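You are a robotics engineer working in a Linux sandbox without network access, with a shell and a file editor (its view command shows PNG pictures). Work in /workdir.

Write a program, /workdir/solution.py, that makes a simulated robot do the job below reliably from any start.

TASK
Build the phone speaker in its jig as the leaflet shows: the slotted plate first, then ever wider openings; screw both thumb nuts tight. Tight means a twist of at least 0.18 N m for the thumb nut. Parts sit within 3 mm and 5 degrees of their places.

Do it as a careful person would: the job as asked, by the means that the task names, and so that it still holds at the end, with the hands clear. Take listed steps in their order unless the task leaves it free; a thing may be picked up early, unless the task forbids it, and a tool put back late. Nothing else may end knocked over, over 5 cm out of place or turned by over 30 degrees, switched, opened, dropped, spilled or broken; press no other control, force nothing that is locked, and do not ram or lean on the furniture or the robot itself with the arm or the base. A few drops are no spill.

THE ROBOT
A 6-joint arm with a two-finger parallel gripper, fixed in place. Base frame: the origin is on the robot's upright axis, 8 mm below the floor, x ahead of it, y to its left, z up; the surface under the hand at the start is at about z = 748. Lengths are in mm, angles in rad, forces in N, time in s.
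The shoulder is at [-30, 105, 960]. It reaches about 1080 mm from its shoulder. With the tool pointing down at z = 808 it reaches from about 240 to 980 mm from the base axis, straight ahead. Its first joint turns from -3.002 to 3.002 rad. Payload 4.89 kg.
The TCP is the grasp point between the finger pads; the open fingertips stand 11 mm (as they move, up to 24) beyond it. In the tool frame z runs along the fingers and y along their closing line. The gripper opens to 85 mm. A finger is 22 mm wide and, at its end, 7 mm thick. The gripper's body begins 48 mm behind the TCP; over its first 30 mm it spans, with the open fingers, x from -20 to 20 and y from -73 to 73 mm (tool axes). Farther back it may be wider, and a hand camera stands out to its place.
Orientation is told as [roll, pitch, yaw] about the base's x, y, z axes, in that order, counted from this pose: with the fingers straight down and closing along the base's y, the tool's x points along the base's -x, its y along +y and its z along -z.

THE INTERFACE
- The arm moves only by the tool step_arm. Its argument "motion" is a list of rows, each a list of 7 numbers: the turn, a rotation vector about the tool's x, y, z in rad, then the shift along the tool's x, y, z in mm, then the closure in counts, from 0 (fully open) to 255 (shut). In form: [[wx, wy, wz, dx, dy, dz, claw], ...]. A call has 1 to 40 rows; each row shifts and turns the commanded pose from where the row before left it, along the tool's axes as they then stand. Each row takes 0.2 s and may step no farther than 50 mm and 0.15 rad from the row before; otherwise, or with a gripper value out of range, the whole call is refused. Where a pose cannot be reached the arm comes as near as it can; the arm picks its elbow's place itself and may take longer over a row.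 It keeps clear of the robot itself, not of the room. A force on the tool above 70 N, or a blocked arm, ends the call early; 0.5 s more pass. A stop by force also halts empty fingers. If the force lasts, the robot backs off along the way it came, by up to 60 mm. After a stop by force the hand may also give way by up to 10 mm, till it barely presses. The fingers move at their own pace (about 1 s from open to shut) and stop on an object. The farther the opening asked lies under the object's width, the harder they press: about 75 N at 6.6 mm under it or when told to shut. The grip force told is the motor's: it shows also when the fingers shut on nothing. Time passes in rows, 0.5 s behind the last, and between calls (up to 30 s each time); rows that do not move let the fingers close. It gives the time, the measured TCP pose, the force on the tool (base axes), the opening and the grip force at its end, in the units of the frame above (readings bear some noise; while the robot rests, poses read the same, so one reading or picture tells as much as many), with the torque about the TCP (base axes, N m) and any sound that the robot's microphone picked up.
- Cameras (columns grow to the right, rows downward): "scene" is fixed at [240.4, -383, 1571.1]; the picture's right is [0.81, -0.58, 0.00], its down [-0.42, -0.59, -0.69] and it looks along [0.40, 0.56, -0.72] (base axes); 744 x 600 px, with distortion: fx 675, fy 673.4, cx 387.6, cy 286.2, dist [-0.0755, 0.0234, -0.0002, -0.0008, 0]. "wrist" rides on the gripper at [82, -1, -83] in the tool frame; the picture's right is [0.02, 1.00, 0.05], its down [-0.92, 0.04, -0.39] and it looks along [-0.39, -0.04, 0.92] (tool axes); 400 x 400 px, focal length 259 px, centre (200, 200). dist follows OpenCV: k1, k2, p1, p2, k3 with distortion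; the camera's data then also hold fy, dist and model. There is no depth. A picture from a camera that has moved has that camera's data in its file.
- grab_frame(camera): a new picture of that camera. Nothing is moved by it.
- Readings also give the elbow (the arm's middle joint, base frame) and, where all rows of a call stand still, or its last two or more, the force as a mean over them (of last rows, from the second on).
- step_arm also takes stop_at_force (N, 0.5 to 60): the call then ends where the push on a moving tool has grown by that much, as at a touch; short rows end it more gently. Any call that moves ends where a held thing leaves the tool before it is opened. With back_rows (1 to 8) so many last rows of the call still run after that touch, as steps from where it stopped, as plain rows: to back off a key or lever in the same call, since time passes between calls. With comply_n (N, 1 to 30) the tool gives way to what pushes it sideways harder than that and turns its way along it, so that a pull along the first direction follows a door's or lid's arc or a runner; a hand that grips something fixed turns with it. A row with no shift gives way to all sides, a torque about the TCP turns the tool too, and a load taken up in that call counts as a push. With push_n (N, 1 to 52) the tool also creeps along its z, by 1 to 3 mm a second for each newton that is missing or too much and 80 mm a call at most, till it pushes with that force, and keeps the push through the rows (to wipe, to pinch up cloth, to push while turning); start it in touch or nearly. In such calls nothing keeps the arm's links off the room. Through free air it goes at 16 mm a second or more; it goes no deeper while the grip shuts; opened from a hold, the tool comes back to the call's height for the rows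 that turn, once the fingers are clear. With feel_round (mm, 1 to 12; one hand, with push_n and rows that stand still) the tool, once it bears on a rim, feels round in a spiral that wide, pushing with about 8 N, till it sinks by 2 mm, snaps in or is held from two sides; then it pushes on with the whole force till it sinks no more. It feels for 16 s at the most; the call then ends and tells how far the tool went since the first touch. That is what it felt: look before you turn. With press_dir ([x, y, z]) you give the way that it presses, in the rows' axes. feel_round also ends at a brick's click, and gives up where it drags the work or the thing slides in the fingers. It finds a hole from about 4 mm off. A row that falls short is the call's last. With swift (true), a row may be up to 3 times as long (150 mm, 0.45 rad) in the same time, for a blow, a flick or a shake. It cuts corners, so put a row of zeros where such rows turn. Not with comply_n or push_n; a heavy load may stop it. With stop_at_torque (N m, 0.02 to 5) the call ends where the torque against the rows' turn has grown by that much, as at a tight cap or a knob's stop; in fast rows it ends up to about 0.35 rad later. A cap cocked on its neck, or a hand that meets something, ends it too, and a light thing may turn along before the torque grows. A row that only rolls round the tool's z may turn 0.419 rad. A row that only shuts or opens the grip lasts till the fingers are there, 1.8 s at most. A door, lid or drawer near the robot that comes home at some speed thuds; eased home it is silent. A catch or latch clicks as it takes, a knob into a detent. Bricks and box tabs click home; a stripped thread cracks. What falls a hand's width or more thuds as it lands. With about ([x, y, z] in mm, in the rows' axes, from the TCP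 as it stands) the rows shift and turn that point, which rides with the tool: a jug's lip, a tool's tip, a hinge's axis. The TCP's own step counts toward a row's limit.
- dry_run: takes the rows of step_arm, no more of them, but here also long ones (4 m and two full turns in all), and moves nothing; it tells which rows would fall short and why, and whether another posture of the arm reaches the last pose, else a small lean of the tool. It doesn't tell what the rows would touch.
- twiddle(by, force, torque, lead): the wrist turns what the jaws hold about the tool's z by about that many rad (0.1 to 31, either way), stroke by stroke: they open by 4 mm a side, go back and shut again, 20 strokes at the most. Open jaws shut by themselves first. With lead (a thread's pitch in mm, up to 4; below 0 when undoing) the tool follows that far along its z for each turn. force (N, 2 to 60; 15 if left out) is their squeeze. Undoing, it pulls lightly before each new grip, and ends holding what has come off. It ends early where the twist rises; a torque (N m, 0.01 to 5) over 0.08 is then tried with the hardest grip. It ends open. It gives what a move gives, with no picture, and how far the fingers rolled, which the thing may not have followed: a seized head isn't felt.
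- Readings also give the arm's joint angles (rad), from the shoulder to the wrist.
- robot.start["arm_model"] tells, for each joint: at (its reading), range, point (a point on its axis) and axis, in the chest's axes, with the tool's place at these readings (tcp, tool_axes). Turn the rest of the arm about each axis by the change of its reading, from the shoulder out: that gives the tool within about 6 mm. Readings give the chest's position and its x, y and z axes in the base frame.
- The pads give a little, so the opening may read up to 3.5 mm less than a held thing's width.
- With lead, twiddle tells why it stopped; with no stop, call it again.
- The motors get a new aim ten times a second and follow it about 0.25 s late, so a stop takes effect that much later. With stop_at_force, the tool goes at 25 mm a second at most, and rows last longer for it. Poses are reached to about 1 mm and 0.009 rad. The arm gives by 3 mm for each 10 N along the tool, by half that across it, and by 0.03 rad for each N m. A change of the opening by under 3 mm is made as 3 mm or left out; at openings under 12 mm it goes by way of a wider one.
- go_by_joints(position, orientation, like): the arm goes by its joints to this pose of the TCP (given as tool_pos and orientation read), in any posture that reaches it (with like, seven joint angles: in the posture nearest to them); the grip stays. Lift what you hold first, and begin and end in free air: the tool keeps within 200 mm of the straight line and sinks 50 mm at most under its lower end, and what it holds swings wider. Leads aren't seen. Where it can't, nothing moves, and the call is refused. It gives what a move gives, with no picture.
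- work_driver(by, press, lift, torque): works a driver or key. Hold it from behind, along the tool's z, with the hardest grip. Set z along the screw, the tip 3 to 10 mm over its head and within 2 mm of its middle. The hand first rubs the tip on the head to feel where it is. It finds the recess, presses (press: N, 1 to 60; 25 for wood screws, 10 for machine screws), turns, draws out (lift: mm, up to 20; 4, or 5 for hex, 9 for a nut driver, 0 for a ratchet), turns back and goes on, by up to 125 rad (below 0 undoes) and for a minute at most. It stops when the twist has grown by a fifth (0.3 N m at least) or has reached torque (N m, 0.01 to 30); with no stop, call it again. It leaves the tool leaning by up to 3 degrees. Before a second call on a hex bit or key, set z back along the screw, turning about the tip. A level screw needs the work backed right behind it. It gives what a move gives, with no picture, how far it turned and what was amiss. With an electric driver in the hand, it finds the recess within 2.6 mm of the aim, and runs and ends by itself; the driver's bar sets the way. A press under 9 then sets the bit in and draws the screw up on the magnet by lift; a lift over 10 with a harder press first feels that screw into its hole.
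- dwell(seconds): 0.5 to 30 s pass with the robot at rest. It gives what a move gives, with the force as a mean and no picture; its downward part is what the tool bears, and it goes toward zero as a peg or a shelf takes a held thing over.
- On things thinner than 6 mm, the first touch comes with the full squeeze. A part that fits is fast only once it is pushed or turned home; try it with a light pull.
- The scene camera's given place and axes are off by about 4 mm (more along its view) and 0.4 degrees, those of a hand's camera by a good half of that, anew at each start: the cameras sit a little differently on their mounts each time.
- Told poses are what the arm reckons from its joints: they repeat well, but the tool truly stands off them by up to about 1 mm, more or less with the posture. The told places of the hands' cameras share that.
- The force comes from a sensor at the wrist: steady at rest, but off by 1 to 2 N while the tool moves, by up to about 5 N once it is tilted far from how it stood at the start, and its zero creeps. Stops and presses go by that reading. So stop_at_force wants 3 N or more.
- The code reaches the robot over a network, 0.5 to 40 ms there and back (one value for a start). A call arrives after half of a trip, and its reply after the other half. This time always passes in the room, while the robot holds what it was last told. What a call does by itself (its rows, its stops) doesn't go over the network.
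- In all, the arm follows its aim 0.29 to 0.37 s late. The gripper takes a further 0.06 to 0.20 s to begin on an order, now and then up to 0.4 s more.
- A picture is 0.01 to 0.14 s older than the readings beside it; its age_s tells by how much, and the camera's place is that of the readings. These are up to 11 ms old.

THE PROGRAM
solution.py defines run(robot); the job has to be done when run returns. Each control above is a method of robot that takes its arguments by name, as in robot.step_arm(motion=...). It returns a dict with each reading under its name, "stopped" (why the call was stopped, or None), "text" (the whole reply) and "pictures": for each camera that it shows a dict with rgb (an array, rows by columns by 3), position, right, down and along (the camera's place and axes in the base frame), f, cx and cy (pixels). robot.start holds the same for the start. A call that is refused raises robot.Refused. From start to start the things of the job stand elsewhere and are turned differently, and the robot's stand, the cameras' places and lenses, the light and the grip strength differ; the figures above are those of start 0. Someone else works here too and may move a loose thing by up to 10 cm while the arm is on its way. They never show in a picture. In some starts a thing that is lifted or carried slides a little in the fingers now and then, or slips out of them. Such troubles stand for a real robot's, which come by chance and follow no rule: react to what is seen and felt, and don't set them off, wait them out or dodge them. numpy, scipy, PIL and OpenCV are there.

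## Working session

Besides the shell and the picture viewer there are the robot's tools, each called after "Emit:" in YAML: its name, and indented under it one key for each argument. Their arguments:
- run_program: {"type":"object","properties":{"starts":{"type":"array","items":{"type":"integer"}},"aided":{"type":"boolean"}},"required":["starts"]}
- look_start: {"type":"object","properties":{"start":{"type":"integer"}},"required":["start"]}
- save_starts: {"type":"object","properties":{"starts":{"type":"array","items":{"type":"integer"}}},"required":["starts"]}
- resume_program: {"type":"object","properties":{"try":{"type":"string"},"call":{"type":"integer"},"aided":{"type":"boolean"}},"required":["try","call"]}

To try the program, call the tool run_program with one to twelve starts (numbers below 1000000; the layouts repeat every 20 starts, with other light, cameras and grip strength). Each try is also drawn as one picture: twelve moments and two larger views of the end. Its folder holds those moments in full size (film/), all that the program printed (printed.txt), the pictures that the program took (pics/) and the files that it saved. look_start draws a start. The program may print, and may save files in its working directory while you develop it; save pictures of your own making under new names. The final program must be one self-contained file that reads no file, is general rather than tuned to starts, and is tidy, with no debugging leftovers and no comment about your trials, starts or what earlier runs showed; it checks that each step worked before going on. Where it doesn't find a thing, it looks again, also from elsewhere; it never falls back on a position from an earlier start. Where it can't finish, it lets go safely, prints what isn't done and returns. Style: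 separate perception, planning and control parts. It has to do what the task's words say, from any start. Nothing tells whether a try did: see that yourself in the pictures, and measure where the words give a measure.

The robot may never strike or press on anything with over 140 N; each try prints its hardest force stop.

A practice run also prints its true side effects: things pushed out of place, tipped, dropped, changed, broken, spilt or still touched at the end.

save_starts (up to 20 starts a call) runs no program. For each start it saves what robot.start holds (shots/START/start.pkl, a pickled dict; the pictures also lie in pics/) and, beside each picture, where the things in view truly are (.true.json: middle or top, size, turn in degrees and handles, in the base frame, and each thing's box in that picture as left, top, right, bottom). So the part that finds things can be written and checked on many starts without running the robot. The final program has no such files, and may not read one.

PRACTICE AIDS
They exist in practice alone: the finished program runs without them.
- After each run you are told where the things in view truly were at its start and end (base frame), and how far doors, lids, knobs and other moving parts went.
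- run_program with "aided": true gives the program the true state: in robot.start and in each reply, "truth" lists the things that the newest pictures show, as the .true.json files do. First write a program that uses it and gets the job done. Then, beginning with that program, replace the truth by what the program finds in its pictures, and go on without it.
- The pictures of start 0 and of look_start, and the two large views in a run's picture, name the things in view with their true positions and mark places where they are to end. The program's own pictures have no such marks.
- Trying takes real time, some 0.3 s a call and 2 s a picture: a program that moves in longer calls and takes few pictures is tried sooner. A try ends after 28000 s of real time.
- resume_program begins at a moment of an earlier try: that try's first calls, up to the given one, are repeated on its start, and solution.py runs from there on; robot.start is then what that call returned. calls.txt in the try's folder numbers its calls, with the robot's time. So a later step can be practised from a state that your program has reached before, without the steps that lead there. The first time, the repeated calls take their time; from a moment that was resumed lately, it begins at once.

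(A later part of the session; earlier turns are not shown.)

```bash
cd /workdir && cat src/d_plan.py src/e_arm.py
```

```text
# ======================================================================================
# Planning
# ======================================================================================

LEAN_RANGE = (-0.5, 0.95)
BARRED = 1000.0


def tool_pose(position, yaw, lean=0.0):
    """The tool pointing down; a lean above zero turns the wrist camera toward the vertical."""
    return Pose(rotation(yaw * UP) @ FINGERS_DOWN @ rotation([0, lean, 0]), np.array(position, float))


class Posture:
    """How the arm stands at a tool pose: its first and last joints, and its forearm's end from the shoulder."""

    def __init__(self, tool):
        wrist = tool.apply(-TOOL_LENGTH * UP) - SHOULDER
        self.heading = np.arctan2(wrist[1], wrist[0]) - np.arcsin(min(1.0, ARM_OFFSET / np.hypot(*wrist[:2])))
        self.forward, across, _ = rotation(self.heading * UP).T
        link = unit(np.cross(across, tool.R[:, 2]))
        self.turn = np.arctan2(link @ tool.R[:, 1], link @ tool.R[:, 0])
        self.out, self.up = [self.forward, UP] @ (wrist + WRIST_LINK * link)


def within_reach(tool):
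    """The pose, drawn toward the robot if the arm would have to stretch fully for it."""
    posture = Posture(tool)
    excess = posture.out - np.sqrt(max(0.0, ARM_REACH ** 2 - posture.up ** 2))
    return Pose(tool.R, tool.p - max(0.0, excess) * posture.forward)


def strain(tool):
    """How awkward a tool pose is for the arm; a joint's range, its reach or a forearm too near the table bar it."""
    posture = Posture(tool)
    barred = (abs(posture.turn) > WRIST_LIMIT or np.hypot(posture.out, posture.up) > ARM_REACH
              or SHOULDER[2] + posture.up < tool.p[2] + 100.0)
    return 0.3 * abs(posture.turn - 0.7) + BARRED * barred


def interpolate(start, end, step):
    """Poses along the straight line to `end`, turning the way that keeps the last joint within its range."""
    before, after = Posture(start), Posture(end)
    sweep = after.turn - before.turn + wrap(after.heading - before.heading)
    lean = rotation_vector(start.R.T @ rotation(-sweep * UP) @ end.R)
    count = int(np.ceil(max(1, np.linalg.norm(end.p - start.p) / step, (abs(sweep) + np.linalg.norm(lean)) / 0.13)))
    return [Pose(rotation(share * sweep * UP) @ start.R @ rotation(share * lean), start.p + share * (end.p - start.p))
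            for share in np.arange(1, count + 1) / count]


def viewpoint(mount, target, distance, yaw, lean=0.15):
    """The tool pose from which the wrist camera has the target in the middle of its unobstructed field."""
    camera = tool_pose(np.zeros(3), yaw, lean) @ mount
    return within_reach(tool_pose(target - camera.apply(distance * unit(np.array([0.0, -0.25, 1.0]))), yaw, lean))


def overhead(mount, target, distance, yaw):
    """The upright tool pose that puts the wrist camera straight above the target."""
    return tool_pose(target + distance * UP, yaw).shifted(*-mount.p)


def tool_yaw(pose):
    return wrap(pose.yaw + np.pi)


def cheapest(options, extra_cost):
    """Of (cost, option) pairs, the option that costs least with its extra cost; None if all are barred."""
    best, least = None, BARRED
    for cost, option in sorted(options, key=lambda pair: pair[0]):
        if cost < least and (total := cost + extra_cost(option)) < least:
            best, least = option, total
    return best


class Solid:
    """Blocks, each given by its low and its high corner, in a frame."""

    def __init__(self, pose, blocks, scale):
        self.pose = pose
        self.low, self.high = scale * np.array(blocks, float).swapaxes(0, 1)

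    @staticmethod
    def of(part):
        return Solid(part.pose, part.shape.blocks, part.scale)

    def distance(self, points):
        beyond = abs(self.pose.local(points)[:, None] - (self.low + self.high) / 2) - (self.high - self.low) / 2
        return float((np.linalg.norm(np.maximum(beyond, 0), axis=-1) + np.minimum(beyond.max(axis=-1), 0)).min())


def clearance(solids, points):
    return min(solid.distance(points) for solid in solids)


@dataclass
class Bench:
    """What is known of the work. The jig's frame lies on the speaker's back, with y pointing away from the robot."""
    jig: Pose
    scale: float
    loose: list
    stack: list = field(default_factory=list)
    screwed: list = field(default_factory=list)

    def place(self, point):
        return self.jig.apply(self.scale * np.asarray(point, float))

    def stud_tip(self, side):
        return self.place([side * STUD_OFFSET, 0, STUD_HEIGHT])

    def seat(self, shape):
        """The next part at the height where it belongs."""
        height = sum(plate.thickness for plate in [*self.stack, shape])
        return Part(shape, self.jig.raised(self.scale * height), self.scale)

    def stroke_yaw(self, side):
        """The tool's yaw over this stud that leaves the wrist the longest clockwise turn."""
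        return Posture(tool_pose(self.stud_tip(side), 0.0)).heading + WRIST_LIMIT

    @property
    def heading(self):
        return self.jig.yaw + np.pi / 2

    @property
    def stacking_yaw(self):
        """The tool's yaw that has the fingers on either side of the stack."""
        return self.jig.yaw + np.pi

    @property
    def board_height(self):
        return self.jig.p[2] - self.scale * BACK.thickness

    @property
    def floors(self):
        """The heights of the board, of the table under it and of the stack's top."""
        nut = self.seat(NUT)
        return self.board_height, self.board_height - self.scale * BOARD_THICKNESS, nut.pose.p[2] - nut.thickness

    @property
    def travel_height(self):
        return self.stud_tip(1)[2] + 55.0

    def may_be_loose(self, part):
        """False for what is on the leaflet or far from the board, and for a nut that is screwed on or rests on nothing."""
        x, y, z = self.jig.local(part.pose.p) / self.scale
        if abs(x) > BOARD_END + 160 or y > BOARD_REAR + 15 or z < -50:
            return False
        return part.shape in PLATES or (all(np.hypot(x - side * STUD_OFFSET, y) > 20 for side in self.screwed)
                                        and clearance([self.ground(), *self.speaker()], [part.pose.p]) < 45)

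    def note(self, parts):
        """Takes in newer sightings of loose parts."""
        for part in filter(self.may_be_loose, parts):
            self.forget(part)
            self.loose.append(part)

    def forget(self, part):
        self.loose = [old for old in self.loose if not same_thing(old, part)]

    def places_to_search(self, near):
        spots = [(0, 60), (-240, 60), (240, 60), (240, -120), (0, -120), (-240, -120), (-450, 60), (450, 60)]
        places = [near, *sorted((self.place([x, y, 0]) for x, y in spots), key=lambda at: np.linalg.norm(at - near))]
        return [np.array([*place[:2], self.board_height]) for place in places]

    def ground(self):
        """The board and the table, set a little low, since the fingers may feel for them."""
        top = -BACK.thickness - 3.5
        table = top - BOARD_THICKNESS
        return Solid(self.jig, [((-BOARD_END, BOARD_FRONT, -200), (BOARD_END, BOARD_REAR, top)),
                                ((-2000, -2000, -200), (2000, 2000, table))], self.scale)

    def speaker(self):
        """The back between the jig's fences, its studs and all that is on them."""
        x, y, foot = PLATE_LENGTH / 2 + 9, PLATE_WIDTH / 2 + 9, -BACK.thickness
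        blocks = [*BACK.blocks, ((-x, -y, foot), (x, y, foot + RISER_HEIGHT))]
        for side in (-1, 1):
            radius, top = (NUT_RADIUS, STUD_HEIGHT + 7) if side in self.screwed else (4, STUD_HEIGHT)
            blocks.append(((side * STUD_OFFSET - radius, -radius, 0), (side * STUD_OFFSET + radius, radius, top)))
        stacked = [replace(self, stack=self.stack[:k]).seat(shape) for k, shape in enumerate(self.stack)]
        return [Solid(self.jig, blocks, self.scale), *map(Solid.of, stacked)]

    def obstacles(self):
        """The loose parts, the speaker and the leaflet, which leans back behind the board."""
        foot = Pose(self.jig.R @ rotation([-0.45, 0, 0]), self.place([0, BOARD_REAR + 3, -BACK.thickness - BOARD_THICKNESS]))
        return [*map(Solid.of, self.loose), *self.speaker(), Solid(foot, [((-280, 0, 0), (280, 150, 320))], self.scale)]


def same_thing(a, b):
    if a.shape in NUTS and b.shape in NUTS:
        return np.linalg.norm((a.pose.p - b.pose.p)[:2]) < 20
    return a.shape is b.shape


@dataclass(frozen=True)
class Grasp:
    """A pinch: `pose` has the tool's axes and lies midway between the fingers, level with the part's top.

    The part measures `span` between the fingers as it lies, and `width` if they turn it square.
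    """
    pose: Pose
    width: float
    span: float
    opening: float
    depth: float

    def tool(self, depth, opening):
        """The tool pose that puts the fingertips this far below the part's top."""
        return self.pose.shifted(z=depth - fingertip_reach(opening))

    @property
    def hover(self):
        return self.tool(-30.0, self.opening)

    @property
    def sweep(self):
        """Lines along the fingertips, side by side over the ground that they pass as they close."""
        across = np.linspace(self.span / 2 + 3, self.opening / 2 + FINGER_THICKNESS + 1, 7)
        return self.pose.apply([[(x, y, self.depth) for x in range(-13, 14, 2)] for y in (*-across[::-1], *across)])

    def likeness(self, other):
        """1 if both put the fingers in the same places, and less the more they differ."""
        return max(np.exp(-abs(self.sweep - sweep).max() / 10) for sweep in (other.sweep, other.sweep[::-1, ::-1]))


def pinches(shape):
    """Where a part can be pinched, as (one finger's place, the other's place, cost)."""
    a, b = PLATE_LENGTH / 2, PLATE_WIDTH / 2
    if shape is ON_SIDE:
        return [((0, -NUT_RADIUS), (0, NUT_RADIUS), 0), ((0, NUT_RADIUS), (0, -NUT_RADIUS), 8)]
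    if shape in NUTS:
        return [(-rim, rim, 0) for rim in circle_edge((0, 0), NUT_RADIUS, 24)[:, :2]]
    if shape is SLOTTED:
        (end, _), _, (_, step), (_, bottom) = NOTCH
        found = [((0, -b), (0, bottom), 0), *(((x, -b), (x, step), 3) for x in (-25, 25))]
        found += [((side * end, b / 2), (side * a, b / 2), 10) for side in (-1, 1)]
        shifts = []
    else:
        end, rail, _ = shape.points[shape.section == Shape.INNER].max(axis=0)
        shifts = range(-30, 31, 10)
        found = [((x, side * rail), (x, side * b), 3 + abs(x) / 15) for x in shifts if abs(x) + 15 < end for side in (-1, 1)]
        found += [((side * end, 0), (side * a, 0), 10) for side in (-1, 1) if rail > 13]
    found += [((x, -b), (x, b), abs(x) / 15) for x in shifts] + [((x, -b), (x, b), 8) for x in (-55, 55)]
    return found + [(second, first, cost) for first, second, cost in found]


def slants(square, shape):
    """Turns of the tool, in its own axes, away from square with the part, each with its cost.

    A nut that has to be tipped over is taken leaning back. For a leaning plate the tool may stay more upright.
    """
    if shape in (UPTURNED, ON_SIDE):
        return [(np.array([0.0, share * LEAN_RANGE[0], 0.0]), 5.0 * (1 - share)) for share in (1, 0, -1)]
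    axis = unit(np.cross(UP, -square.R[2]))
    return [(angle * axis, angle * (abs(axis) @ [12, 3, 0]) + 25 * max(0.0, square.tilt - angle - 0.45))
            for angle in np.linspace(0, square.tilt, 1 + round(square.tilt / 0.2))]


def grasp_options(part):
    """Grasps with their costs."""
    thickness = part.thickness
    if part.shape in NUTS:
        depths = [(thickness - 3.0, 0.0), (thickness - 5.5, 1.5), (thickness - 8.0, 4.0)]
    else:
        depths = [(thickness + 3.0, 0.0), (thickness - 1.5, 2.0), (5.5, 4.0), (3.8, 7.0)]
    for first, second, place_cost in pinches(part.shape):
        (x, y), middle = np.subtract(second, first), np.add(first, second) / 2
        square = Pose(part.pose.R @ FINGERS_DOWN, part.place([*middle, -part.shape.thickness / 2])).turned(np.arctan2(x, y))
        width = part.scale * np.hypot(x, y)
        for slant, slant_cost in slants(square, part.shape):
            cos, sin = np.cos(slant[0]), abs(np.sin(slant[0]))
            pose = (square @ Pose(rotation(slant))).shifted(z=(width * sin - thickness * cos) / 2)
            span = width * cos + thickness * sin
            cost = place_cost + slant_cost + strain(pose.shifted(z=-40))
            for gap, (depth, depth_cost) in product((6.0, 3.0, 2.0), depths):
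                yield cost + depth_cost, Grasp(pose, width, span, span + 2 * gap, depth)


def choose_grasp(part, bench, failures, view=None):
    """The grasp with room for the hand that is unlike those that failed; a view shows what else is in the way."""
    others = bench.obstacles()
    solids = [*others, bench.ground(), Solid.of(part)]

    def risk(grasp):
        hand = gripper_points(round(grasp.opening))
        room = clearance(solids, grasp.tool(grasp.depth, grasp.opening).apply(hand))
        between = grasp.pose.apply(list(product((-11, 0, 11), np.linspace(-0.5, 0.5, 12) * grasp.opening, [grasp.depth])))
        sight = np.linspace(grasp.pose.apply([10, 0, -5]), grasp.hover.apply(CAMERA_PLACE), 30)
        return (0.4 * max(0.0, 5.0 - room) ** 2
                + 20.0 * (clearance(others, between) < 0) + 6.0 * (clearance(others, sight) < 0)
                + BARRED * (clearance(solids, grasp.hover.apply(hand)) < 2.0)
                + (3.0 * max(0.0, grasp.depth - part.thickness + 3.5) * clutter(view, grasp.sweep) if view else 0.0)
                + 8.0 * sum(grasp.likeness(failure) for failure in failures))

    return cheapest(grasp_options(part), risk)


def is_square(held):
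    """Whether a part is held so that it can be put on: a nut along the tool's axis, a plate across its width."""
    if held.shape in NUTS:
        return held.shape is NUT and held.pose.tilt < 0.11
    return abs(held.pose.R[1, 1]) > np.cos(0.13) and held.pose.tilt < 0.35


def choose_rest(held, opening, bench, near, view=None):
    """The tool pose that sets the held part on a free place of the board, as nearly the right way up as it can."""
    down = held.pose.R @ held.shape.down
    lean = np.clip(np.arctan2(-down[0], down[2]), *LEAN_RANGE)
    outline, hand = held.place(held.shape.points[::4]), gripper_points(round(opening))[::7]
    obstacles = bench.obstacles()
    options = []
    for x, y, turn in product(range(-280, 281, 20), range(0, 181, 20), np.radians(range(0, 360, 45))):
        tool = tool_pose(bench.place([x, y, 0]), bench.jig.yaw + turn, lean).shifted(*-held.pose.p)
        options.append((strain(tool) + 0.01 * np.linalg.norm(tool.p - near), tool))

    def risk(tool):
        middle = tool.apply(held.pose.p)
        cost = max(0.0, 20.0 - clearance(obstacles, tool.apply([*outline, *hand])))
        if held.shape in NUTS:
            regrasp = tool_pose(middle + 15 * UP, tool_yaw(tool), LEAN_RANGE[0])
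            cost += max(0.0, 30.0 - clearance(obstacles, regrasp.apply(hand)))
            ground = level_grid(np.array([*middle[:2], bench.board_height]), 28.0, 2.0)
            cost += 40.0 * (clutter(view, ground) if view.shows(view.project(ground)).all() else 1.0)
        return cost

    return cheapest(options, risk)


def aiming_offsets():
    """Sideways shifts to try, in this order, when a hole doesn't find its stud."""
    ring = [(1, 0), (-1, 0), (0, 1), (0, -1), (1, 1), (-1, -1), (1, -1), (-1, 1), (2, 0), (-2, 0)]
    return [1.3 * np.array([x, y, 0.0]) for x, y in [(0, 0), (0, 0), *ring]]


# ======================================================================================
# Control
# ======================================================================================

class StepFailed(Exception):
    """A step did not work; the hand is left in a state from which the step can be tried again."""


class Arm:
    """Moves the tool to poses in the base frame and keeps the newest readings."""

    def __init__(self, robot):
        self.robot = robot
        self.reading = robot.start
        self.aim = self.pose
        self.claw = self.counts(self.opening)
        self.correction = Pose()
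        self.mount = self.pose.inverse() @ self.look().told

    @property
    def pose(self):
        turn = Rotation.from_euler("xyz", self.reading["orientation"]).as_matrix()
        return Pose(turn @ FINGERS_DOWN, np.array(self.reading["tool_pos"], float))

    @property
    def twist(self):
        return float(self.reading["torque"][2])

    @property
    def room_to_roll(self):
        return WRIST_LIMIT - float(self.reading["joint angles"][-1])

    @property
    def opening(self):
        return float(self.reading["grip_width"])

    @property
    def holding(self):
        return self.reading["grip_force"] > 10 and self.opening > 2

    @staticmethod
    def counts(opening):
        return int(np.clip(round(255 * (1 - opening / FULL_OPENING)), 0, 255))

    def look(self):
        picture = self.robot.grab_frame(camera="wrist")["pictures"]["wrist"]
        return View(picture, self.pose, self.opening, self.correction)

    def look_from_scene(self):
        return View(self.robot.grab_frame(camera="scene")["pictures"]["scene"])

    def move(self, *waypoints, step=35.0, **options):
        """Goes through the waypoints; returns False if the arm was stopped on the way."""
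        poses = [self.aim]
        for waypoint in waypoints:
            poses += interpolate(poses[-1], waypoint, step)
        changes = [before.inverse() @ after for before, after in zip(poses, poses[1:])]
        rows = [[*rotation_vector(change.R).tolist(), *change.p.tolist(), self.claw] for change in changes]
        for first in range(0, len(rows), 40):
            self.reading = self.robot.step_arm(motion=rows[first:first + 40], **options)
            if self.reading["stopped"] or "out of reach" in self.reading["text"]:
                self.aim = self.pose
                return False
        self.aim = poses[-1]
        return True

    def go(self, *waypoints):
        """Like move, in free air. Rows are relative, so errors add up on the way; they are made up for at the end."""
        if not self.move(*waypoints):
            return False
        error = self.aim.inverse() @ self.pose
        if np.linalg.norm(error.p) < 2.0 and np.linalg.norm(rotation_vector(error.R)) < 0.02:
            return True
        self.aim = self.pose
        return self.move(waypoints[-1])

    def settle(self, goal, tolerance=0.45):
        """Goes to a nearby pose and corrects the aim until the measured pose agrees with it."""
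        self.move(goal)
        for _ in range(5):
            shift, turn = goal.p - self.pose.p, rotation_vector(goal.R @ self.pose.R.T)
            miss = goal.apply(20 * UP) - self.pose.apply(20 * UP)
            if np.linalg.norm(miss[:2]) + 40 * abs(turn[2]) < tolerance and abs(shift[2]) < 1.0:
                break
            self.move(nudged(self.aim, 0.6 * np.concatenate([miss[:2], shift[2:], turn])))

    def feel(self, goal, force, step=5.0):
        """Goes slowly toward a pose; returns True if the tool touched something first."""
        arrived = self.move(goal, step=step, stop_at_force=force)
        self.aim = Pose(goal.R, self.aim.p)
        return not arrived

    def surface_height(self, point, yaw, opening):
        """Feels with the fingertips for a surface within 10 mm of a point; returns its height, or None."""
        self.claw = self.counts(opening)
        touch = tool_pose(point + fingertip_reach(opening) * UP, yaw)
        self.move(touch.raised(30), touch.raised(30))
        touched = self.feel(touch.raised(10), 4) or self.feel(touch.raised(-10), 4, step=1.0)
        height = self.pose.p[2] - fingertip_reach(self.opening)
        self.move(touch.raised(40))
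        return height if touched else None

    def rise_to(self, height):
        self.move(self.aim.at_height(max(self.aim.p[2], height)))

    def let_go(self):
        """Lowers what the fingers hold until it rests, and opens them."""
        if self.holding:
            self.feel(self.aim.raised(-300), 5, step=4.0)
        self.set_opening(self.opening + 9.0)

    def set_opening(self, opening):
        self.claw = self.counts(opening)
        self.move(self.aim)

    def roll(self, angle, step=0.35, **options):
        """Turns the tool clockwise about its own axis; returns False if it was stopped on the way."""
        count = int(np.ceil(angle / step))
        self.reading = self.robot.step_arm(motion=[[0, 0, angle / count, 0, 0, 0, self.claw]] * count, **options)
        self.aim = self.pose if self.reading["stopped"] else Pose(self.aim.turned(angle).R, self.pose.p)
        return not self.reading["stopped"]
```

```bash
cd /workdir && cat src/f_task.py
```

```text
def plates_around(view, centre, radius):
    return find_plates(view, level_poses(view, centre, radius, USUAL_SCALE), USUAL_SCALE)


def likely_places(arm):
    """Where to look for the jig: first where the scene camera shows plates, then all over the arm's front."""
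    height = 770.0
    plates = plates_around(arm.look_from_scene(), [600.0, 0.0, height], 750.0)
    if plates:
        middle = np.mean([plate.pose.p[:2] for plate in plates], axis=0)
        for nearer in (60.0, 160.0):
            yield np.array([*middle - nearer * unit(middle), height])
    for heading in (0.0, 0.45, 0.9, -0.45, -0.9):
        yield np.array([620.0 * np.cos(heading), 620.0 * np.sin(heading), height])


def find_jig(arm):
    """Returns a view from high above the board and the speaker's back as that view shows it."""
    for place in likely_places(arm):
        goal = viewpoint(arm.mount, place, 420.0, np.arctan2(place[1], place[0]))
        arm.go(arm.aim.at_height(goal.p[2]), goal)
        view = arm.look()
        plates = max((plates_around(view, place + rise * UP, 400.0) for rise in (0, -20, 20)), key=len)
        if plates:
            place[2] = np.median([plate.pose.p[2] for plate in plates]) - 4.0
            back = find_back(view, place, 330.0, USUAL_SCALE)
            if back:
                away = back.pose.R[:2, 1] @ back.pose.p[:2] > 0
                return view, back if away else replace(back, pose=back.pose.turned(np.pi))
    raise StepFailed("the jig was not found")


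def survey(arm):
    """Finds the jig and the loose parts, calibrates the wrist camera on them and takes the height by touch."""
    overview, back = find_jig(arm)
    bench = Bench(back.pose, USUAL_SCALE, [])
    views = [overview]
    for x in (-225, 225, 0):
        arm.go(viewpoint(arm.mount, bench.place([x, 70, 0]), 320.0, bench.heading))
        views.append(arm.look())
    sightings = [(view, plate) for view in views for plate in plates_around(view, bench.place([0, 90, 4]), 400.0)]
    factor = size_factor(sightings)
    bench.note(resized(view, plate, factor) for view, plate in sorted(sightings, key=lambda pair: pair[1].support))
    back = resized(overview, back, factor)
    for turn in (-np.pi / 2, np.pi / 2):
        arm.go(tool_pose(back.pose.p + 140 * UP, bench.heading + turn))
        views.append(arm.look())
    arm.correction, (*plates, back) = calibrate(views, [*bench.loose, back], Pose())
    bench = Bench(Pose.level(back.pose.p, back.pose.yaw), back.scale, [])

    height = arm.surface_height(bench.jig.p, bench.stacking_yaw, 25.0)
    if height is None:
        raise StepFailed("the fingers did not find the speaker's back")
    bench.jig = bench.jig.at_height(height)
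    arm.rise_to(bench.travel_height)

    undersides = [plate.pose.p[2] - plate.thickness for plate in plates]
    error = bench.board_height + bench.scale * RISER_HEIGHT - np.percentile(undersides, 65)
    arm.correction = Pose(p=-error * arm.mount.R[2]) @ arm.correction
    bench.note(replace(plate, pose=plate.pose.raised(error)) for plate in plates)
    for view in views[1:3]:
        view.camera = view.told @ arm.correction
        bench.note(find_nuts([view], bench.place([0, 90, 0]), 420.0, bench.scale, bench.floors))
    return bench


def require_square(held):
    if not is_square(held):
        raise StepFailed("the part does not sit square in the fingers")
    return held


class Builder:
    """Carries out the leaflet's steps and checks each of them."""
    ATTEMPTS = 12
    ENOUGH_TWIST, FULL_TWIST = 0.26, 0.45

    def __init__(self, arm, bench):
        self.arm, self.bench = arm, bench
        self.failed_grasps, self.false_sightings = [], []

    def travel(self, goal):
        """Goes to a pose; unless it is close by, by way of a height that clears the studs."""
        change = self.arm.aim.inverse() @ goal
        close_by = np.linalg.norm(change.p) < 8.0 and np.linalg.norm(rotation_vector(change.R)) < 0.1
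        up, over = (within_reach(pose.at_height(max(pose.p[2], self.bench.travel_height))) for pose in (self.arm.aim, goal))
        if not (self.arm.go(goal) if close_by else self.arm.go(up, up, over, over, goal)):
            raise StepFailed(self.arm.reading["stopped"] or "a place is out of the arm's reach")

    def look_from(self, pose):
        self.travel(pose)
        return self.arm.look()

    def require_hold(self):
        if not self.arm.holding:
            raise StepFailed("the part left the fingers")

    # ---- loose parts ----

    def search(self, shapes, near):
        """Returns the nearest loose part of one of these shapes, looking around for one if none is known."""
        bench = self.bench
        missing = PLATES[len(bench.stack):]

        def known(doubted=self.false_sightings):
            return [part for part in bench.loose
                    if part.shape in shapes and all(np.linalg.norm(part.pose.p - place) > 12 for place in doubted)]

        for place in bench.places_to_search(near):
            if known():
                break
            self.arm.claw = 0
            view = self.look_from(viewpoint(self.arm.mount, place, 340.0, bench.heading))
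            if not missing:
                bench.note(find_nuts([view], place + 10 * UP, 330.0, bench.scale, bench.floors))
                continue
            poses = [pose for rise in (40, -10, 15) for pose in level_poses(view, place + rise * UP, 330.0, bench.scale)]
            bench.note(find_plates(view, poses, bench.scale, missing))
            if not known():
                bench.note(find_plates(view, leaning_poses(view, place, 260.0, bench.scale), bench.scale, shapes))
        found = known() or known(doubted=[])
        if not found:
            raise StepFailed(f"the {shapes[0].name} was not found")
        return min(found, key=lambda part: np.linalg.norm(part.pose.p - near))

    def refit(self, views, part):
        """The loose part as these close views show it."""
        bench = self.bench
        if part.shape in NUTS:
            steep = [view for view in views if unit(view.camera.p - part.pose.p)[2] > 0.6]
            for nut in filter(bench.may_be_loose, find_nuts(steep, part.pose.p, 35.0, bench.scale, bench.floors)):
                return nut
        else:
            plate = refit_part(views, part)
            plate = max((replace(plate, shape=shape) for shape in PLATES), key=partial(edge_support, views))
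            if edge_support(views[-1:], plate) > LIKELY:
                if plate.shape is part.shape:
                    return plate
                bench.note([plate])
        raise StepFailed(f"the {part.shape.name} is not where it was seen")

    def plan_grasp(self, part, view=None):
        grasp = choose_grasp(part, self.bench, self.failed_grasps, view)
        if grasp is None:
            raise StepFailed(f"there is no room for the hand at the {part.shape.name}")
        self.arm.claw = self.arm.counts(grasp.opening)
        return grasp

    def approach(self, part):
        """Looks at a loose part from ever nearer; returns it as it was seen last, and a grasp for it."""
        bench = self.bench
        above = viewpoint(self.arm.mount, part.pose.p, 230.0, tool_yaw(self.plan_grasp(part).pose), lean=0.0)
        above = above.at_height(max(above.p[2], bench.travel_height))
        views = [self.look_from(above)]
        part = self.refit(views, part)
        if part.pose.tilt > 0.15 or part.shape in (UPTURNED, ON_SIDE, TILTED):
            aside = [within_reach(above.shifted(y=y)) for y in (-90, 90)]
            views.append(self.look_from(max(aside, key=lambda pose: 3 * distance(pose, above) + distance(pose, bench.jig))))
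            part = self.refit(views, part)
        views.append(self.look_from(self.plan_grasp(part, views[0]).hover))
        part = self.refit(views, part)
        return part, self.plan_grasp(part, views[0])

    def pick(self, part):
        """Grips a loose part; returns it with its pose in the tool's frame."""
        arm, bench = self.arm, self.bench
        bench.forget(part)
        try:
            part, grasp = self.approach(part)
        except StepFailed:
            self.false_sightings.append(part.pose.p)
            raise
        self.failed_grasps.append(grasp)
        self.travel(grasp.hover)
        depth = grasp.depth
        if arm.feel(grasp.tool(depth, grasp.opening), 5):
            depth = grasp.pose.local(arm.pose.p)[2] + fingertip_reach(grasp.opening) - 1.0
        if depth < 3.0:
            raise StepFailed("something is in the fingers' way")
        narrow, wide = sorted([grasp.width, grasp.span])
        arm.settle(grasp.tool(depth, grasp.span), 0.8)
        arm.set_opening(narrow - 7.0)
        if not arm.holding or not narrow - 4.0 < arm.opening < wide + 2.0:
            arm.set_opening(max(grasp.opening, arm.opening + 4.0))
            raise StepFailed(f"the fingers did not close on the {part.shape.name}")
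        self.failed_grasps, self.false_sightings = [], []

        centring = Pose(p=np.array([0.0, -arm.pose.local(grasp.pose.p)[1], 0.0]))
        held = replace(part, pose=centring @ arm.pose.inverse() @ part.pose)
        hang = arm.pose.p[2] - part.place(part.shape.points)[:, 2].min()
        if hang > 25.0:
            arm.rise_to(bench.travel_height + hang - 15.0)
        return held

    def put_down(self, held):
        """Sets the held part down on a free place, from which it can be picked up better."""
        arm, bench = self.arm, self.bench
        with suppress(StepFailed):
            self.require_hold()
            view = None
            if held.shape in NUTS:
                middle = bench.place([np.copysign(230, bench.jig.local(arm.pose.p)[0]), 70, 0])
                view = self.look_from(viewpoint(arm.mount, middle, 260.0, bench.heading))
            rest = choose_rest(held, arm.opening, bench, arm.pose.p, view)
            self.travel(rest.at_height(bench.travel_height + 20))
        arm.let_go()

    def bring(self, shapes, near, put_on):
        """One attempt to pick a part up and put it on. Returns about where the part is afterwards."""
        part = self.search(shapes, near)
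        try:
            held = self.pick(part)
        except StepFailed:
            return part.pose.p
        try:
            put_on(require_square(held))
        except StepFailed:
            self.put_down(held)
        return self.arm.pose.p

    def measure_stud(self, side, yaw):
        """Looks straight down on a stud and, unless something hides it, moves the jig's frame to agree with it."""
        bench = self.bench
        for distance in (130.0, 130.0, 160.0):
            tip = bench.stud_tip(side)
            found = find_stud(self.look_from(overhead(self.arm.mount, tip, distance, yaw)), tip, bench.scale)
            if found is not None:
                bench.jig = Pose(bench.jig.R, bench.jig.p + found - tip)
                if np.linalg.norm(found - tip) < 3.0:
                    return

    def look_at_held(self, held):
        """The held part as it now sits in the fingers."""
        self.require_hold()
        tool = self.arm.pose
        seen = refit_part([self.arm.look()], replace(held, pose=tool @ held.pose))
        if seen.support < LIKELY:
            raise StepFailed("the part cannot be made out in the fingers")
        return replace(seen, pose=tool.inverse() @ seen.pose)

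    # ---- plates ----

    def lower_onto_studs(self, held):
        arm, bench = self.arm, self.bench
        if held.shape is not SLOTTED and held.pose.R[0, 0] < 0:
            held = replace(held, pose=held.pose.turned(np.pi))
        on_tips = bench.jig.at_height(bench.stud_tip(1)[2] + held.thickness)
        self.travel(on_tips.raised(25) @ held.pose.inverse())
        held = require_square(self.look_at_held(held))
        for offset in aiming_offsets():
            arm.settle(on_tips.shifted(*offset).raised(2.5) @ held.pose.inverse())
            self.require_hold()
            arm.feel(arm.aim.raised(-11), 6, step=1.0)
            held = self.look_at_held(held)
            holes = (arm.pose @ held.pose).apply([[-STUD_OFFSET, 0, 0], [STUD_OFFSET, 0, 0]])
            if holes[:, 2].max() < on_tips.p[2] - 4.5:
                break
            arm.move(arm.aim.raised(on_tips.p[2] + 3 - holes[:, 2].min()))
        else:
            raise StepFailed("the holes did not find the studs")

        overhang = max(0.0, fingertip_reach(arm.opening) - held.pose.p[2] - held.thickness)
        bottom = arm.pose.p[2] + bench.seat(held.shape).pose.p[2] - (arm.pose @ held.pose).p[2] + overhang + 1.0
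        for _ in range(3):
            if not arm.feel(arm.aim.at_height(bottom), 12) or not arm.holding:
                break
        arm.set_opening(arm.opening + 7.0)

    def is_seated(self, shape):
        """Checks by eye that the plate lies on the stack, and presses it down if it hangs on the studs."""
        arm, bench = self.arm, self.bench
        for _ in range(3):
            seat = bench.seat(shape)
            arm.rise_to(bench.stud_tip(1)[2] + 45)
            arm.claw = 0
            view = self.look_from(overhead(arm.mount, bench.stud_tip(1), 130.0, bench.stacking_yaw))
            plate = fit_part([view], seat, (3.0, 2.0, 1.0, 0.8))
            offset = seat.pose.inverse() @ plate.pose
            if plate.support > LIKELY and np.linalg.norm(offset.p) < 4.0 and abs(offset.R[2, 0]) < 0.035:
                bench.jig = Pose.level(bench.jig.p, plate.pose.yaw)
                return True
            rises = np.arange(6.0, bench.stud_tip(1)[2] - seat.pose.p[2] + 6.0, 6.0)
            plate = max([plate, *(fit_part([view], replace(seat, pose=seat.pose.raised(rise))) for rise in rises)],
                        key=lambda part: part.support)
            offset = seat.pose.inverse() @ plate.pose
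            if plate.support < SURE or np.linalg.norm(offset.p[:2]) > 4.0 or offset.p[2] < 0:
                return False
            arm.claw = arm.counts(bench.scale * PLATE_WIDTH - 2 * FINGER_THICKNESS)
            self.travel(tool_pose(plate.pose.p + 35 * UP, bench.stacking_yaw))
            arm.feel(arm.aim.at_height(seat.pose.p[2] + 20), 15)
        return False

    def add_plate(self, shape):
        near = self.bench.jig.p
        for _ in range(self.ATTEMPTS):
            self.measure_stud(1, self.bench.stacking_yaw)
            near = self.bring([shape], near, self.lower_onto_studs)
            if self.is_seated(shape):
                self.bench.stack.append(shape)
                return
        raise StepFailed(f"the {shape.name} could not be put on")

    # ---- nuts ----

    def start_thread(self, held, side):
        """Sets the nut on its stud and gives it a first turn; it has caught if it then stands deeper than on the stud's end."""
        arm, bench = self.arm, self.bench
        on_end = tool_pose(bench.stud_tip(side) + held.thickness * UP, bench.stroke_yaw(side)).shifted(*-held.pose.p)

        def touch(pose, height):
            arm.settle(pose.raised(height), 0.6)
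            self.require_hold()
            touched = arm.feel(arm.aim.raised(-height - 6.5), 4, step=0.6)
            self.require_hold()
            if not touched:
                raise StepFailed("the nut missed the stud")

        self.travel(on_end.raised(15))
        require_square(self.look_at_held(held))
        touch(on_end.shifted(y=4.5), 9.0)
        on_end = on_end.at_height(arm.pose.p[2])
        for offset in aiming_offsets():
            arm.move(arm.aim.at_height(on_end.p[2] + 2.5))
            touch(on_end.shifted(*offset), 2.5)
            arm.roll(arm.room_to_roll, step=0.2, push_n=4, stop_at_torque=0.15)
            self.require_hold()
            if arm.pose.p[2] < on_end.p[2] - 1.1:
                arm.set_opening(arm.opening + 10.0)
                return
            arm.move(on_end.shifted(*offset))
        raise StepFailed("the nut did not find its stud")

    def nut_is_on(self, side):
        """Checks by eye for a nut on this stud, and moves the jig's frame to agree with it."""
        bench, tip = self.bench, self.bench.stud_tip(side)
        view = self.look_from(overhead(self.arm.mount, tip, 140.0, bench.stroke_yaw(side)))
        nut = fit_part([view], Part(NUT, Pose(p=tip + 10 * UP), bench.scale), (4.0, 2.0, 1.0, 0.8), LEVEL)
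        shift = (nut.pose.p - tip) * [1, 1, 0]
        if nut.support < SURE or np.linalg.norm(shift) > 4.0 or not brass_spots(view, nut.pose.p, 12.0):
            return False
        bench.jig = Pose(bench.jig.R, bench.jig.p + shift)
        return True

    def tighten(self, side):
        """Runs the nut down stroke by stroke, then turns on in small steps until it is tight.

        It is tight at the full twist, or if the pads have slipped round it for half a turn after enough twist.
        """
        arm, bench = self.arm, self.bench
        width, step = 2 * NUT_RADIUS * bench.scale, 0.05
        top = bench.stud_tip(side) + bench.scale * (NUT_HEIGHT - 2.6) * UP
        seated = bench.seat(NUT).pose.p[2]
        most, slipped = 0.0, 0.0
        for _ in range(12):
            grip = tool_pose(top + (fingertip_reach(width) - 10.0 * bench.scale) * UP, bench.stroke_yaw(side))
            arm.claw = arm.counts(width + 10.0)
            if np.linalg.norm(arm.aim.p - grip.p) > 10:
                self.travel(grip.raised(18))
                arm.feel(grip, 5)
            arm.settle(grip, 0.9)
            idle, room = arm.twist, arm.room_to_roll
            arm.set_opening(width - 11.0)
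            self.require_hold()
            arm.roll(room, push_n=4, stop_at_torque=0.12)
            while arm.holding and arm.room_to_roll > step and most < self.FULL_TWIST and slipped < np.pi:
                arm.roll(step)
                most = max(most, arm.twist - idle)
                slipped += step * (most > self.ENOUGH_TWIST)
            top[2] = max(seated, top[2] - bench.scale * THREAD_PITCH * (room - arm.room_to_roll) / (2 * np.pi))
            arm.set_opening(width + 10.0)
            if most >= self.FULL_TWIST or slipped >= np.pi:
                return
        raise StepFailed("the nut turns without getting tight")

    def nut_is_down(self, side):
        """Checks by touch that the nut bears on the stack."""
        top = np.array([*self.bench.stud_tip(side)[:2], self.bench.seat(NUT).pose.p[2]])
        self.arm.rise_to(top[2] + 55)
        height = self.arm.surface_height(top, tool_yaw(self.arm.aim), 14.0)
        return height is not None and abs(height - top[2]) < 2.5

    def add_nut(self, side):
        near = self.bench.place([side * BOARD_END, 0, 0])
        for _ in range(self.ATTEMPTS):
            if not self.nut_is_on(side):
                self.measure_stud(side, self.bench.stroke_yaw(side))
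                near = self.bring(NUTS, near, partial(self.start_thread, side=side))
                continue
            with suppress(StepFailed):
                self.tighten(side)
                if self.nut_is_down(side):
                    self.bench.screwed.append(side)
                    return
        raise StepFailed("the nut could not be screwed down")


def run(robot):
    arm = Arm(robot)
    to_do = [shape.name for shape in PLATES] + ["first thumb nut", "second thumb nut"]
    try:
        builder = Builder(arm, survey(arm))
        for shape in PLATES:
            builder.add_plate(shape)
            to_do.pop(0)
        for side in (1, -1):
            builder.add_nut(side)
            to_do.pop(0)
        print("The speaker is built and both thumb nuts are tight.")
    except (StepFailed, robot.Refused) as problem:
        print(f"Not done: {', '.join(to_do)} ({problem}).")
    finally:
        arm.let_go()
        arm.move(within_reach(arm.aim.raised(150)))
```

```bash
cd /workdir && cat build.sh dev/drop.py dev/x5.py dev/dn.py dev/wrap.py dev/sum.py dev/ns.py dev/lg.sh; cat dev/lib.py; ls runs | tail -30
```

```text
#!/bin/bash
cd /workdir; cat src/*.py "$@" > solution.py; python -c "import solution" && wc -l solution.py


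# ---- practice only: lets each carried part go once, at a random row of its trip ----
_DROP = dict(armed=False, done={}, rng=None)
_move0 = Arm.move
def _move(self, *waypoints, step=35.0, **options):
    if not (_DROP['armed'] and len(waypoints) == 5): return _move0(self, *waypoints, step=step, **options)
    _DROP['armed'] = False
    if _DROP['rng'] is None: _DROP['rng'] = np.random.default_rng(int(abs(self.aim.p).sum() * 1000))
    poses = [self.aim]
    for waypoint in waypoints: poses += interpolate(poses[-1], waypoint, step)
    ch = [a.inverse() @ b for a, b in zip(poses, poses[1:])]
    rows = [[*rotation_vector(c.R).tolist(), *c.p.tolist(), self.claw] for c in ch] + [[0] * 6 + [self.claw] for _ in range(3)]
    k = int(_DROP['rng'].integers(3, min(36, len(rows) - 2)))
    self.claw = self.counts(self.opening + 14)
    for r in rows[k:]: r[6] = self.claw
    self.reading = dict(self.robot.step_arm(motion=rows[:k + 3]), stopped=f'DROPPED row {k} of {len(ch)}')
    self.aim = self.pose
    return False
Arm.move = _move
def _arm_drop(name, key):
    f = getattr(Builder, name)
    def g(self, held, **a):
        k = (held.shape.name, tuple(a.values()))
        if held.shape is NUT or (held.shape in PLATES and is_square(held)):
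            _DROP['done'][k] = _DROP['done'].get(k, 0) + 1
            _DROP['armed'] = _DROP['done'][k] <= DROPS[key]
        return f(self, held, **a)
    setattr(Builder, name, g)
_arm_drop('lower_onto_studs', 0); _arm_drop('start_thread', 1)
DROPS = [1, 1]
def run(robot):
    arm = Arm(robot); B = Builder(arm, survey(arm))
    for shape in PLATES[len(B.bench.stack):]: B.add_plate(shape)
DROPS = [0, 3]
Builder.ATTEMPTS = 20


# ---- development recorder ----
import pickle as _pickle, time as _time, traceback as _tb
np.set_printoptions(precision=2, suppress=True, linewidth=200)
_LOG = []
def log(*a): _LOG.append(' '.join(str(x) for x in a))
def fp(p): return f"{p.p} rv{np.degrees(rotation_vector(rotation(-p.yaw*UP)@p.R@(np.eye(3) if p.R[2,2]>0 else np.diag([1,-1,-1.]))))[:2]} yaw {np.degrees(p.yaw):.2f}"
class _Rec:
    def __init__(s, robot):
        s._r = robot; s.start = robot.start; s.Refused = robot.Refused; s.shots = []; s.last = robot.start; s.n = 0
    def __getattr__(s, name):
        f = getattr(s._r, name)
        def call(**kw):
            r = f(**kw); s.n += 1
            if name == 'grab_frame':
                s.shots.append((s.n, r['pictures'][kw['camera']], {k: v for k, v in s.last.items() if k != 'pictures'}, r.get('truth')))
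                log(f"  #{s.n} shot {len(s.shots)-1} {kw['camera']}")
            elif name != 'dry_run':
                s.last = r
                std = ('t:', 'tool_pos', 'orientation', 'force:', 'torque:', 'grip_', 'joint', 'elbow', 'chest', 'truth')
                extra = ' | '.join(l for l in r['text'].splitlines() if not l.startswith(std))
                o = {k: (round(v, 2) if isinstance(v, float) else v) for k, v in kw.items() if k != 'motion'}
                log(f"  #{s.n} t{r['t']} {name[:4]}{len(kw.get('motion', []))} {o or ''} p{r['tool_pos']} o{r['orientation']} F{r['force']} T{r['torque']} w{r['grip_width']} g{r['grip_force']} {extra}".replace(', ', ','))
            return r
        return call
def _fmt(x):
    if isinstance(x, Part): return f"<{x.shape.name} {fp(x.pose)} s{x.support:.2f}>"
    if isinstance(x, Pose): return f"<{fp(x)}>"
    if isinstance(x, Shape): return x.name
    if isinstance(x, Grasp): return f"<grasp {fp(x.pose)} w{x.width:.1f} o{x.opening:.1f} d{x.depth:.1f}>"
    if isinstance(x, Bench) and 1: return f"<bench {fp(x.jig)} L{x.scale*160:.2f} {_fmt(x.loose)}>"
    if isinstance(x, (list, tuple)): return '[' + ' '.join(_fmt(y) for y in x) + ']'
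    if isinstance(x, (float, np.floating)): return f"{x:.2f}"
    if isinstance(x, (np.ndarray, int, bool, np.bool_, str, type(None))): return str(x)
    return '.'
_STATE = {}
def _trace(owner, name, args=True):
    f = owner[name] if isinstance(owner, dict) else getattr(owner, name)
    def g(*a, **k):
        if not isinstance(owner, dict):
            log('>>', name, _fmt(a[1:]) if args else '')
            b = a[0].bench
            _STATE[_REC.n] = dict(name=name, jig=(b.jig.R, b.jig.p), scale=b.scale, stack=len(b.stack), corr=(a[0].arm.correction.R, a[0].arm.correction.p),
                                  loose=[(p.shape.name, p.pose.R, p.pose.p) for p in b.loose], shot=len(_REC.shots))
        try: r = f(*a, **k)
        except StepFailed as e:
            log('!!', name, 'FAILED', e); raise
        log('<<', name, _fmt(r), ('moved ' + str(r - a[1])) if name == 'find_stud' and r is not None else '')
        return r
    if isinstance(owner, dict): owner[name] = g
    else: setattr(owner, name, g)
for _n in ('survey', 'find_jig', 'find_stud', 'choose_grasp', 'size_factor', 'fit_tumbled_nut', 'choose_rest'): _trace(globals(), _n)
for _n in [n for n, v in vars(Builder).items() if callable(v) and n not in ('__init__', 'travel', 'look_from', 'require_hold', 'plan_grasp', 'approach', 'bring')]: _trace(Builder, _n)
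_run = run
def run(robot):
    global _REC
    rec = _REC = _Rec(robot); t0 = _time.time()
    try:
        _run(rec)
    except BaseException:
        log(_tb.format_exc()); print(_tb.format_exc()[-300:])
    finally:
        log('real', _time.time() - t0)
        open('log.txt', 'w').write('\n'.join(_LOG) + '\n'); _pickle.dump(rec.shots, open('shots.pkl', 'wb')); _pickle.dump(_STATE, open('state.pkl', 'wb'))
import sys,re,glob
for d in sys.argv[1:]:
    L=open(d+'/log.txt').read().splitlines(); out=[]; cur=None; n='0'; ref=None; shot=0
    print('==',d[5:],L[-1][:9],end=' ')
    for i,l in enumerate(L):
        m=re.match(r'  #(\d+)',l)
        if m: n=m.group(1)
        if ' shot ' in l: shot=l.split()[2]
        z=re.search(r' p\[[^]]*,([\d.]+)\]',l); T=re.search(r' T\[[^]]*,([-\d.]+)\]',l)
        if l.startswith('>> add_'): out.append('|'+l[7:].replace('plate','').replace('horn ','').replace(' ','').replace('slotted','0').replace('[','').replace(']',''))
        if l.startswith('>> '): cur=l.split()[1]
        if l.startswith('RAMP'): break
        if l.startswith('<< find_stud'):
            v=[abs(float(x)) for x in re.findall(r'-?\d+\.\d*',l.split('moved')[-1])]
            if not v or max(v)>2: out.append('stud'+str(v[:2]))
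        if l.startswith('<< pick') or l.startswith('<< look_at_held'):
            v=[float(x) for x in re.findall(r'-?\d+\.\d*',l[l.index('['):])]
            if not l.startswith('<< pick') and (max(abs(a-b) for a,b in zip(v[:3],ref))>2 or abs(v[4])>2 or v[-1]<.7): out.append('h(%.1f %.1f %.1f p%.1f s%.2f)#%s'%(v[0]-ref[0],v[1]-ref[1],v[2]-ref[2],v[4],v[-1],n))
            ref=v
        if "'stop_at_force': 6" in l and 'left the' not in l:
            if 'stopped' in l: out.append('PECK')
        elif cur=='start_thread' and ("'stop_at_force': 4" in l or 'push_n' in l) and 'left the' not in l:
            if 'z0' not in globals() or z0 is None: z0=float(z.group(1))
            else: out.append(('r' if 'push_n' in l else '')+'%.1f'%(float(z.group(1))-z0))
        elif 'push_n' in l: out.append('~'+('T' if 'torque grew' in l else 'STOP' if 'stopped' in l else ''))
        elif 'stopped' in l and '#' in l and cur: out.append('stop#'+n+(' LEFT' if 'left the tool' in l else '')+(' LIMIT' if 'limit' in l else ''))
        if l.startswith('>> start_thread'): z0=None
        if l.startswith('<< tighten'): out.append('T='+re.search(r' T\[[^]]*,([-\d.]+)\]',L[i-2]).group(1))
        if l.startswith('!!') and not L[i-1].startswith('!!'): out.append('['+' '.join(l.replace('FAILED ','').replace('the ','').split()[1:])[:30].replace('lower_onto_studs ','')+f' s{shot} l{i}]')
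        if l.startswith('<< is_seated False'): out.append('NOT-SEATED')
        if 'sound' in l or 'heard' in l: out.append('SOUND:'+[x for x in l.split('|') if 'sound' in x or 'heard' in x][0][-40:])
    print(' '.join(out).replace('~ ','~'))
import sys,re,pickle,numpy as np
ab={'thumb nut':'N','upturned thumb nut':'U','thumb nut on its side':'S','tilted thumb nut':'T'}
for d in sys.argv[1:]:
    L=open(d+'/log.txt').read().splitlines(); S=pickle.load(open(d+'/shots.pkl','rb')); o=[]; shot=0; on=False
    for i,l in enumerate(L):
        if ' shot ' in l: shot=int(l.split()[2])
        if l.startswith('>> add_nut'): on=True; o.append('\n  NUT')
        if not on: continue
        m=re.match(r'<< refit <([a-z ]+) \[([^]]*)\].* s([\d.]+)>',l)
        if m:
            p=np.array(m.group(2).split(),float); T=[t for t in S[shot][3] or [] if t['name']=='thumb nut' and np.linalg.norm(np.array(t['centre'])[:2]-p[:2])<15]
            o.append(ab[m.group(1)]+m.group(3)[-3:]+(f"(t{T[0]['tilt']} s{shot})" if T and '[. .]' not in L[i-2]+L[i-1]+L[i-3] else '' if T or not S[shot][3] else f'(none s{shot})'))
        if l.startswith('!!') and not L[i-1].startswith('!!'):
            o.append('DROP;' if 'DROPPED' in l else 'tip;' if 'right way' in l else '['+' '.join(l.replace('FAILED ','').replace('the ','').split()[1:])[:28]+f' s{shot} l{i}]')
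        if 'limit' in l or 'above' in l or 'blocked' in l: o.append(f'HARD l{i}')
        if l.startswith('<< choose_rest'): o.append('put;')
        if l.startswith('<< look_at_held'): o.append('H'+re.sub(' +',' ',l[26:]).replace('yaw','').replace('rv',''))
        if l.startswith('<< nut_is_down'): o.append(l[3:])
    print(d[5:],*o)
#!/bin/bash
# compact log: lg.sh run from to
sed -n "${2:-1},${3:-9999}p" /workdir/runs/$1/log.txt | sed -E "s/the force on the tool changed by as much as was asked/FORCE/; s/; the commanded pose.*//; s/mean force/mF/; s/'//g; s/stop_at_//g; s/ +/ /g; s/, size: [^]]*\]//g; s/, box: [^]]*\]//g; s/name: //g" | cut -c1-${4:-260}
import glob,pickle,json,time,sys
for f in sorted(glob.glob('/workdir/src/*.py')): exec(compile(open(f).read(),f,'exec'))
np.set_printoptions(precision=2,suppress=True,linewidth=170)
def toolpose(r): return Pose(Rotation.from_euler('xyz',r['orientation']).as_matrix()@FINGERS_DOWN,np.array(r['tool_pos'],float))
def load(run):
    S=pickle.load(open(f'/workdir/runs/{run}/shots.pkl','rb'))
    return S,[View(s[1],toolpose(s[2]) if s[1]['rgb'].shape[0]==400 else None,s[2]['grip_width']) for s in S]
def draw(view,parts,k=2,gain=1.3,mask=True):
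    im=cv2.resize(np.clip(view.image[:,:,::-1]*gain,0,255).astype('uint8'),None,fx=k,fy=k,interpolation=cv2.INTER_CUBIC)
    if mask:
        cs,_=cv2.findContours(cv2.resize(view.clear,None,fx=k,fy=k,interpolation=0),cv2.RETR_LIST,cv2.CHAIN_APPROX_SIMPLE); cv2.drawContours(im,cs,-1,(255,0,0),1)
    for p in parts:
        for u in (view.project(p.place(p.shape.points))+.5)*k-.5: cv2.circle(im,(int(round(u[0])),int(round(u[1]))),1 if k>1.5 else 0,(0,255,0),-1)
    return im
def sheet(ims,n,name='a'):
    ims=list(ims)
    while len(ims)%n: ims.append(ims[0]*0)
    cv2.imwrite(f'/workdir/dev/{name}.png',np.vstack([np.hstack(ims[i:i+n]) for i in range(0,len(ims),n)]))
BY={s.name:s for s in PLATES+[NUT]}
def states(run):
    st=pickle.load(open(f'/workdir/runs/{run}/state.pkl','rb')); return st
def bench_of(s): return Bench(Pose(*s['jig']),s['scale'],[Part(BY[n],Pose(R,p),s['scale']) for n,R,p in s['loose'] if n in BY],PLATES[:s['stack']])
def loadc(run):
    S,V=load(run); st=states(run); c=Pose(*list(st.values())[-1]['corr'])
    for v in V:
        if v.tool is not None: v.camera=v.told@c
    return S,V,st
def state_at(st,n): return st[max(k for k in st if k<=n)]
def crop(v,p,mm,n=200,gain=1.4,marks=()):
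    c=v.project(np.array(p,float)); r=mm*v.focal[0]/np.linalg.norm(v.camera.p-p); k=n/2/r
    M=np.array([[k,0,n/2-c[0]*k],[0,k,n/2-c[1]*k]])
    im=cv2.warpAffine(np.clip(v.image[:,:,::-1]*gain,0,255).astype('uint8'),M,(n,n),flags=cv2.INTER_CUBIC)
    for u in (v.project(np.array(marks))-c)*k+n/2 if len(marks) else []: cv2.circle(im,(int(round(u[0])),int(round(u[1]))),1,(0,255,0),-1)
    return im
009_start103
009_start7
010_start100
011_start100
012_start102
012_start104
012_start105
012_start106
012_start108
012_start109
012_start110
012_start111
013_start104
013_start105
014_start112
014_start113
014_start114
014_start115
014_start116
014_start117
014_start118
014_start119
015_start120
015_start121
015_start122
015_start123
016_start124
016_start125
016_start126
016_start127
```

```bash
cd /workdir && cp -r src bak/src_pre17 && ./build.sh dev/wrap.py
```

```text
1659 solution.py
```

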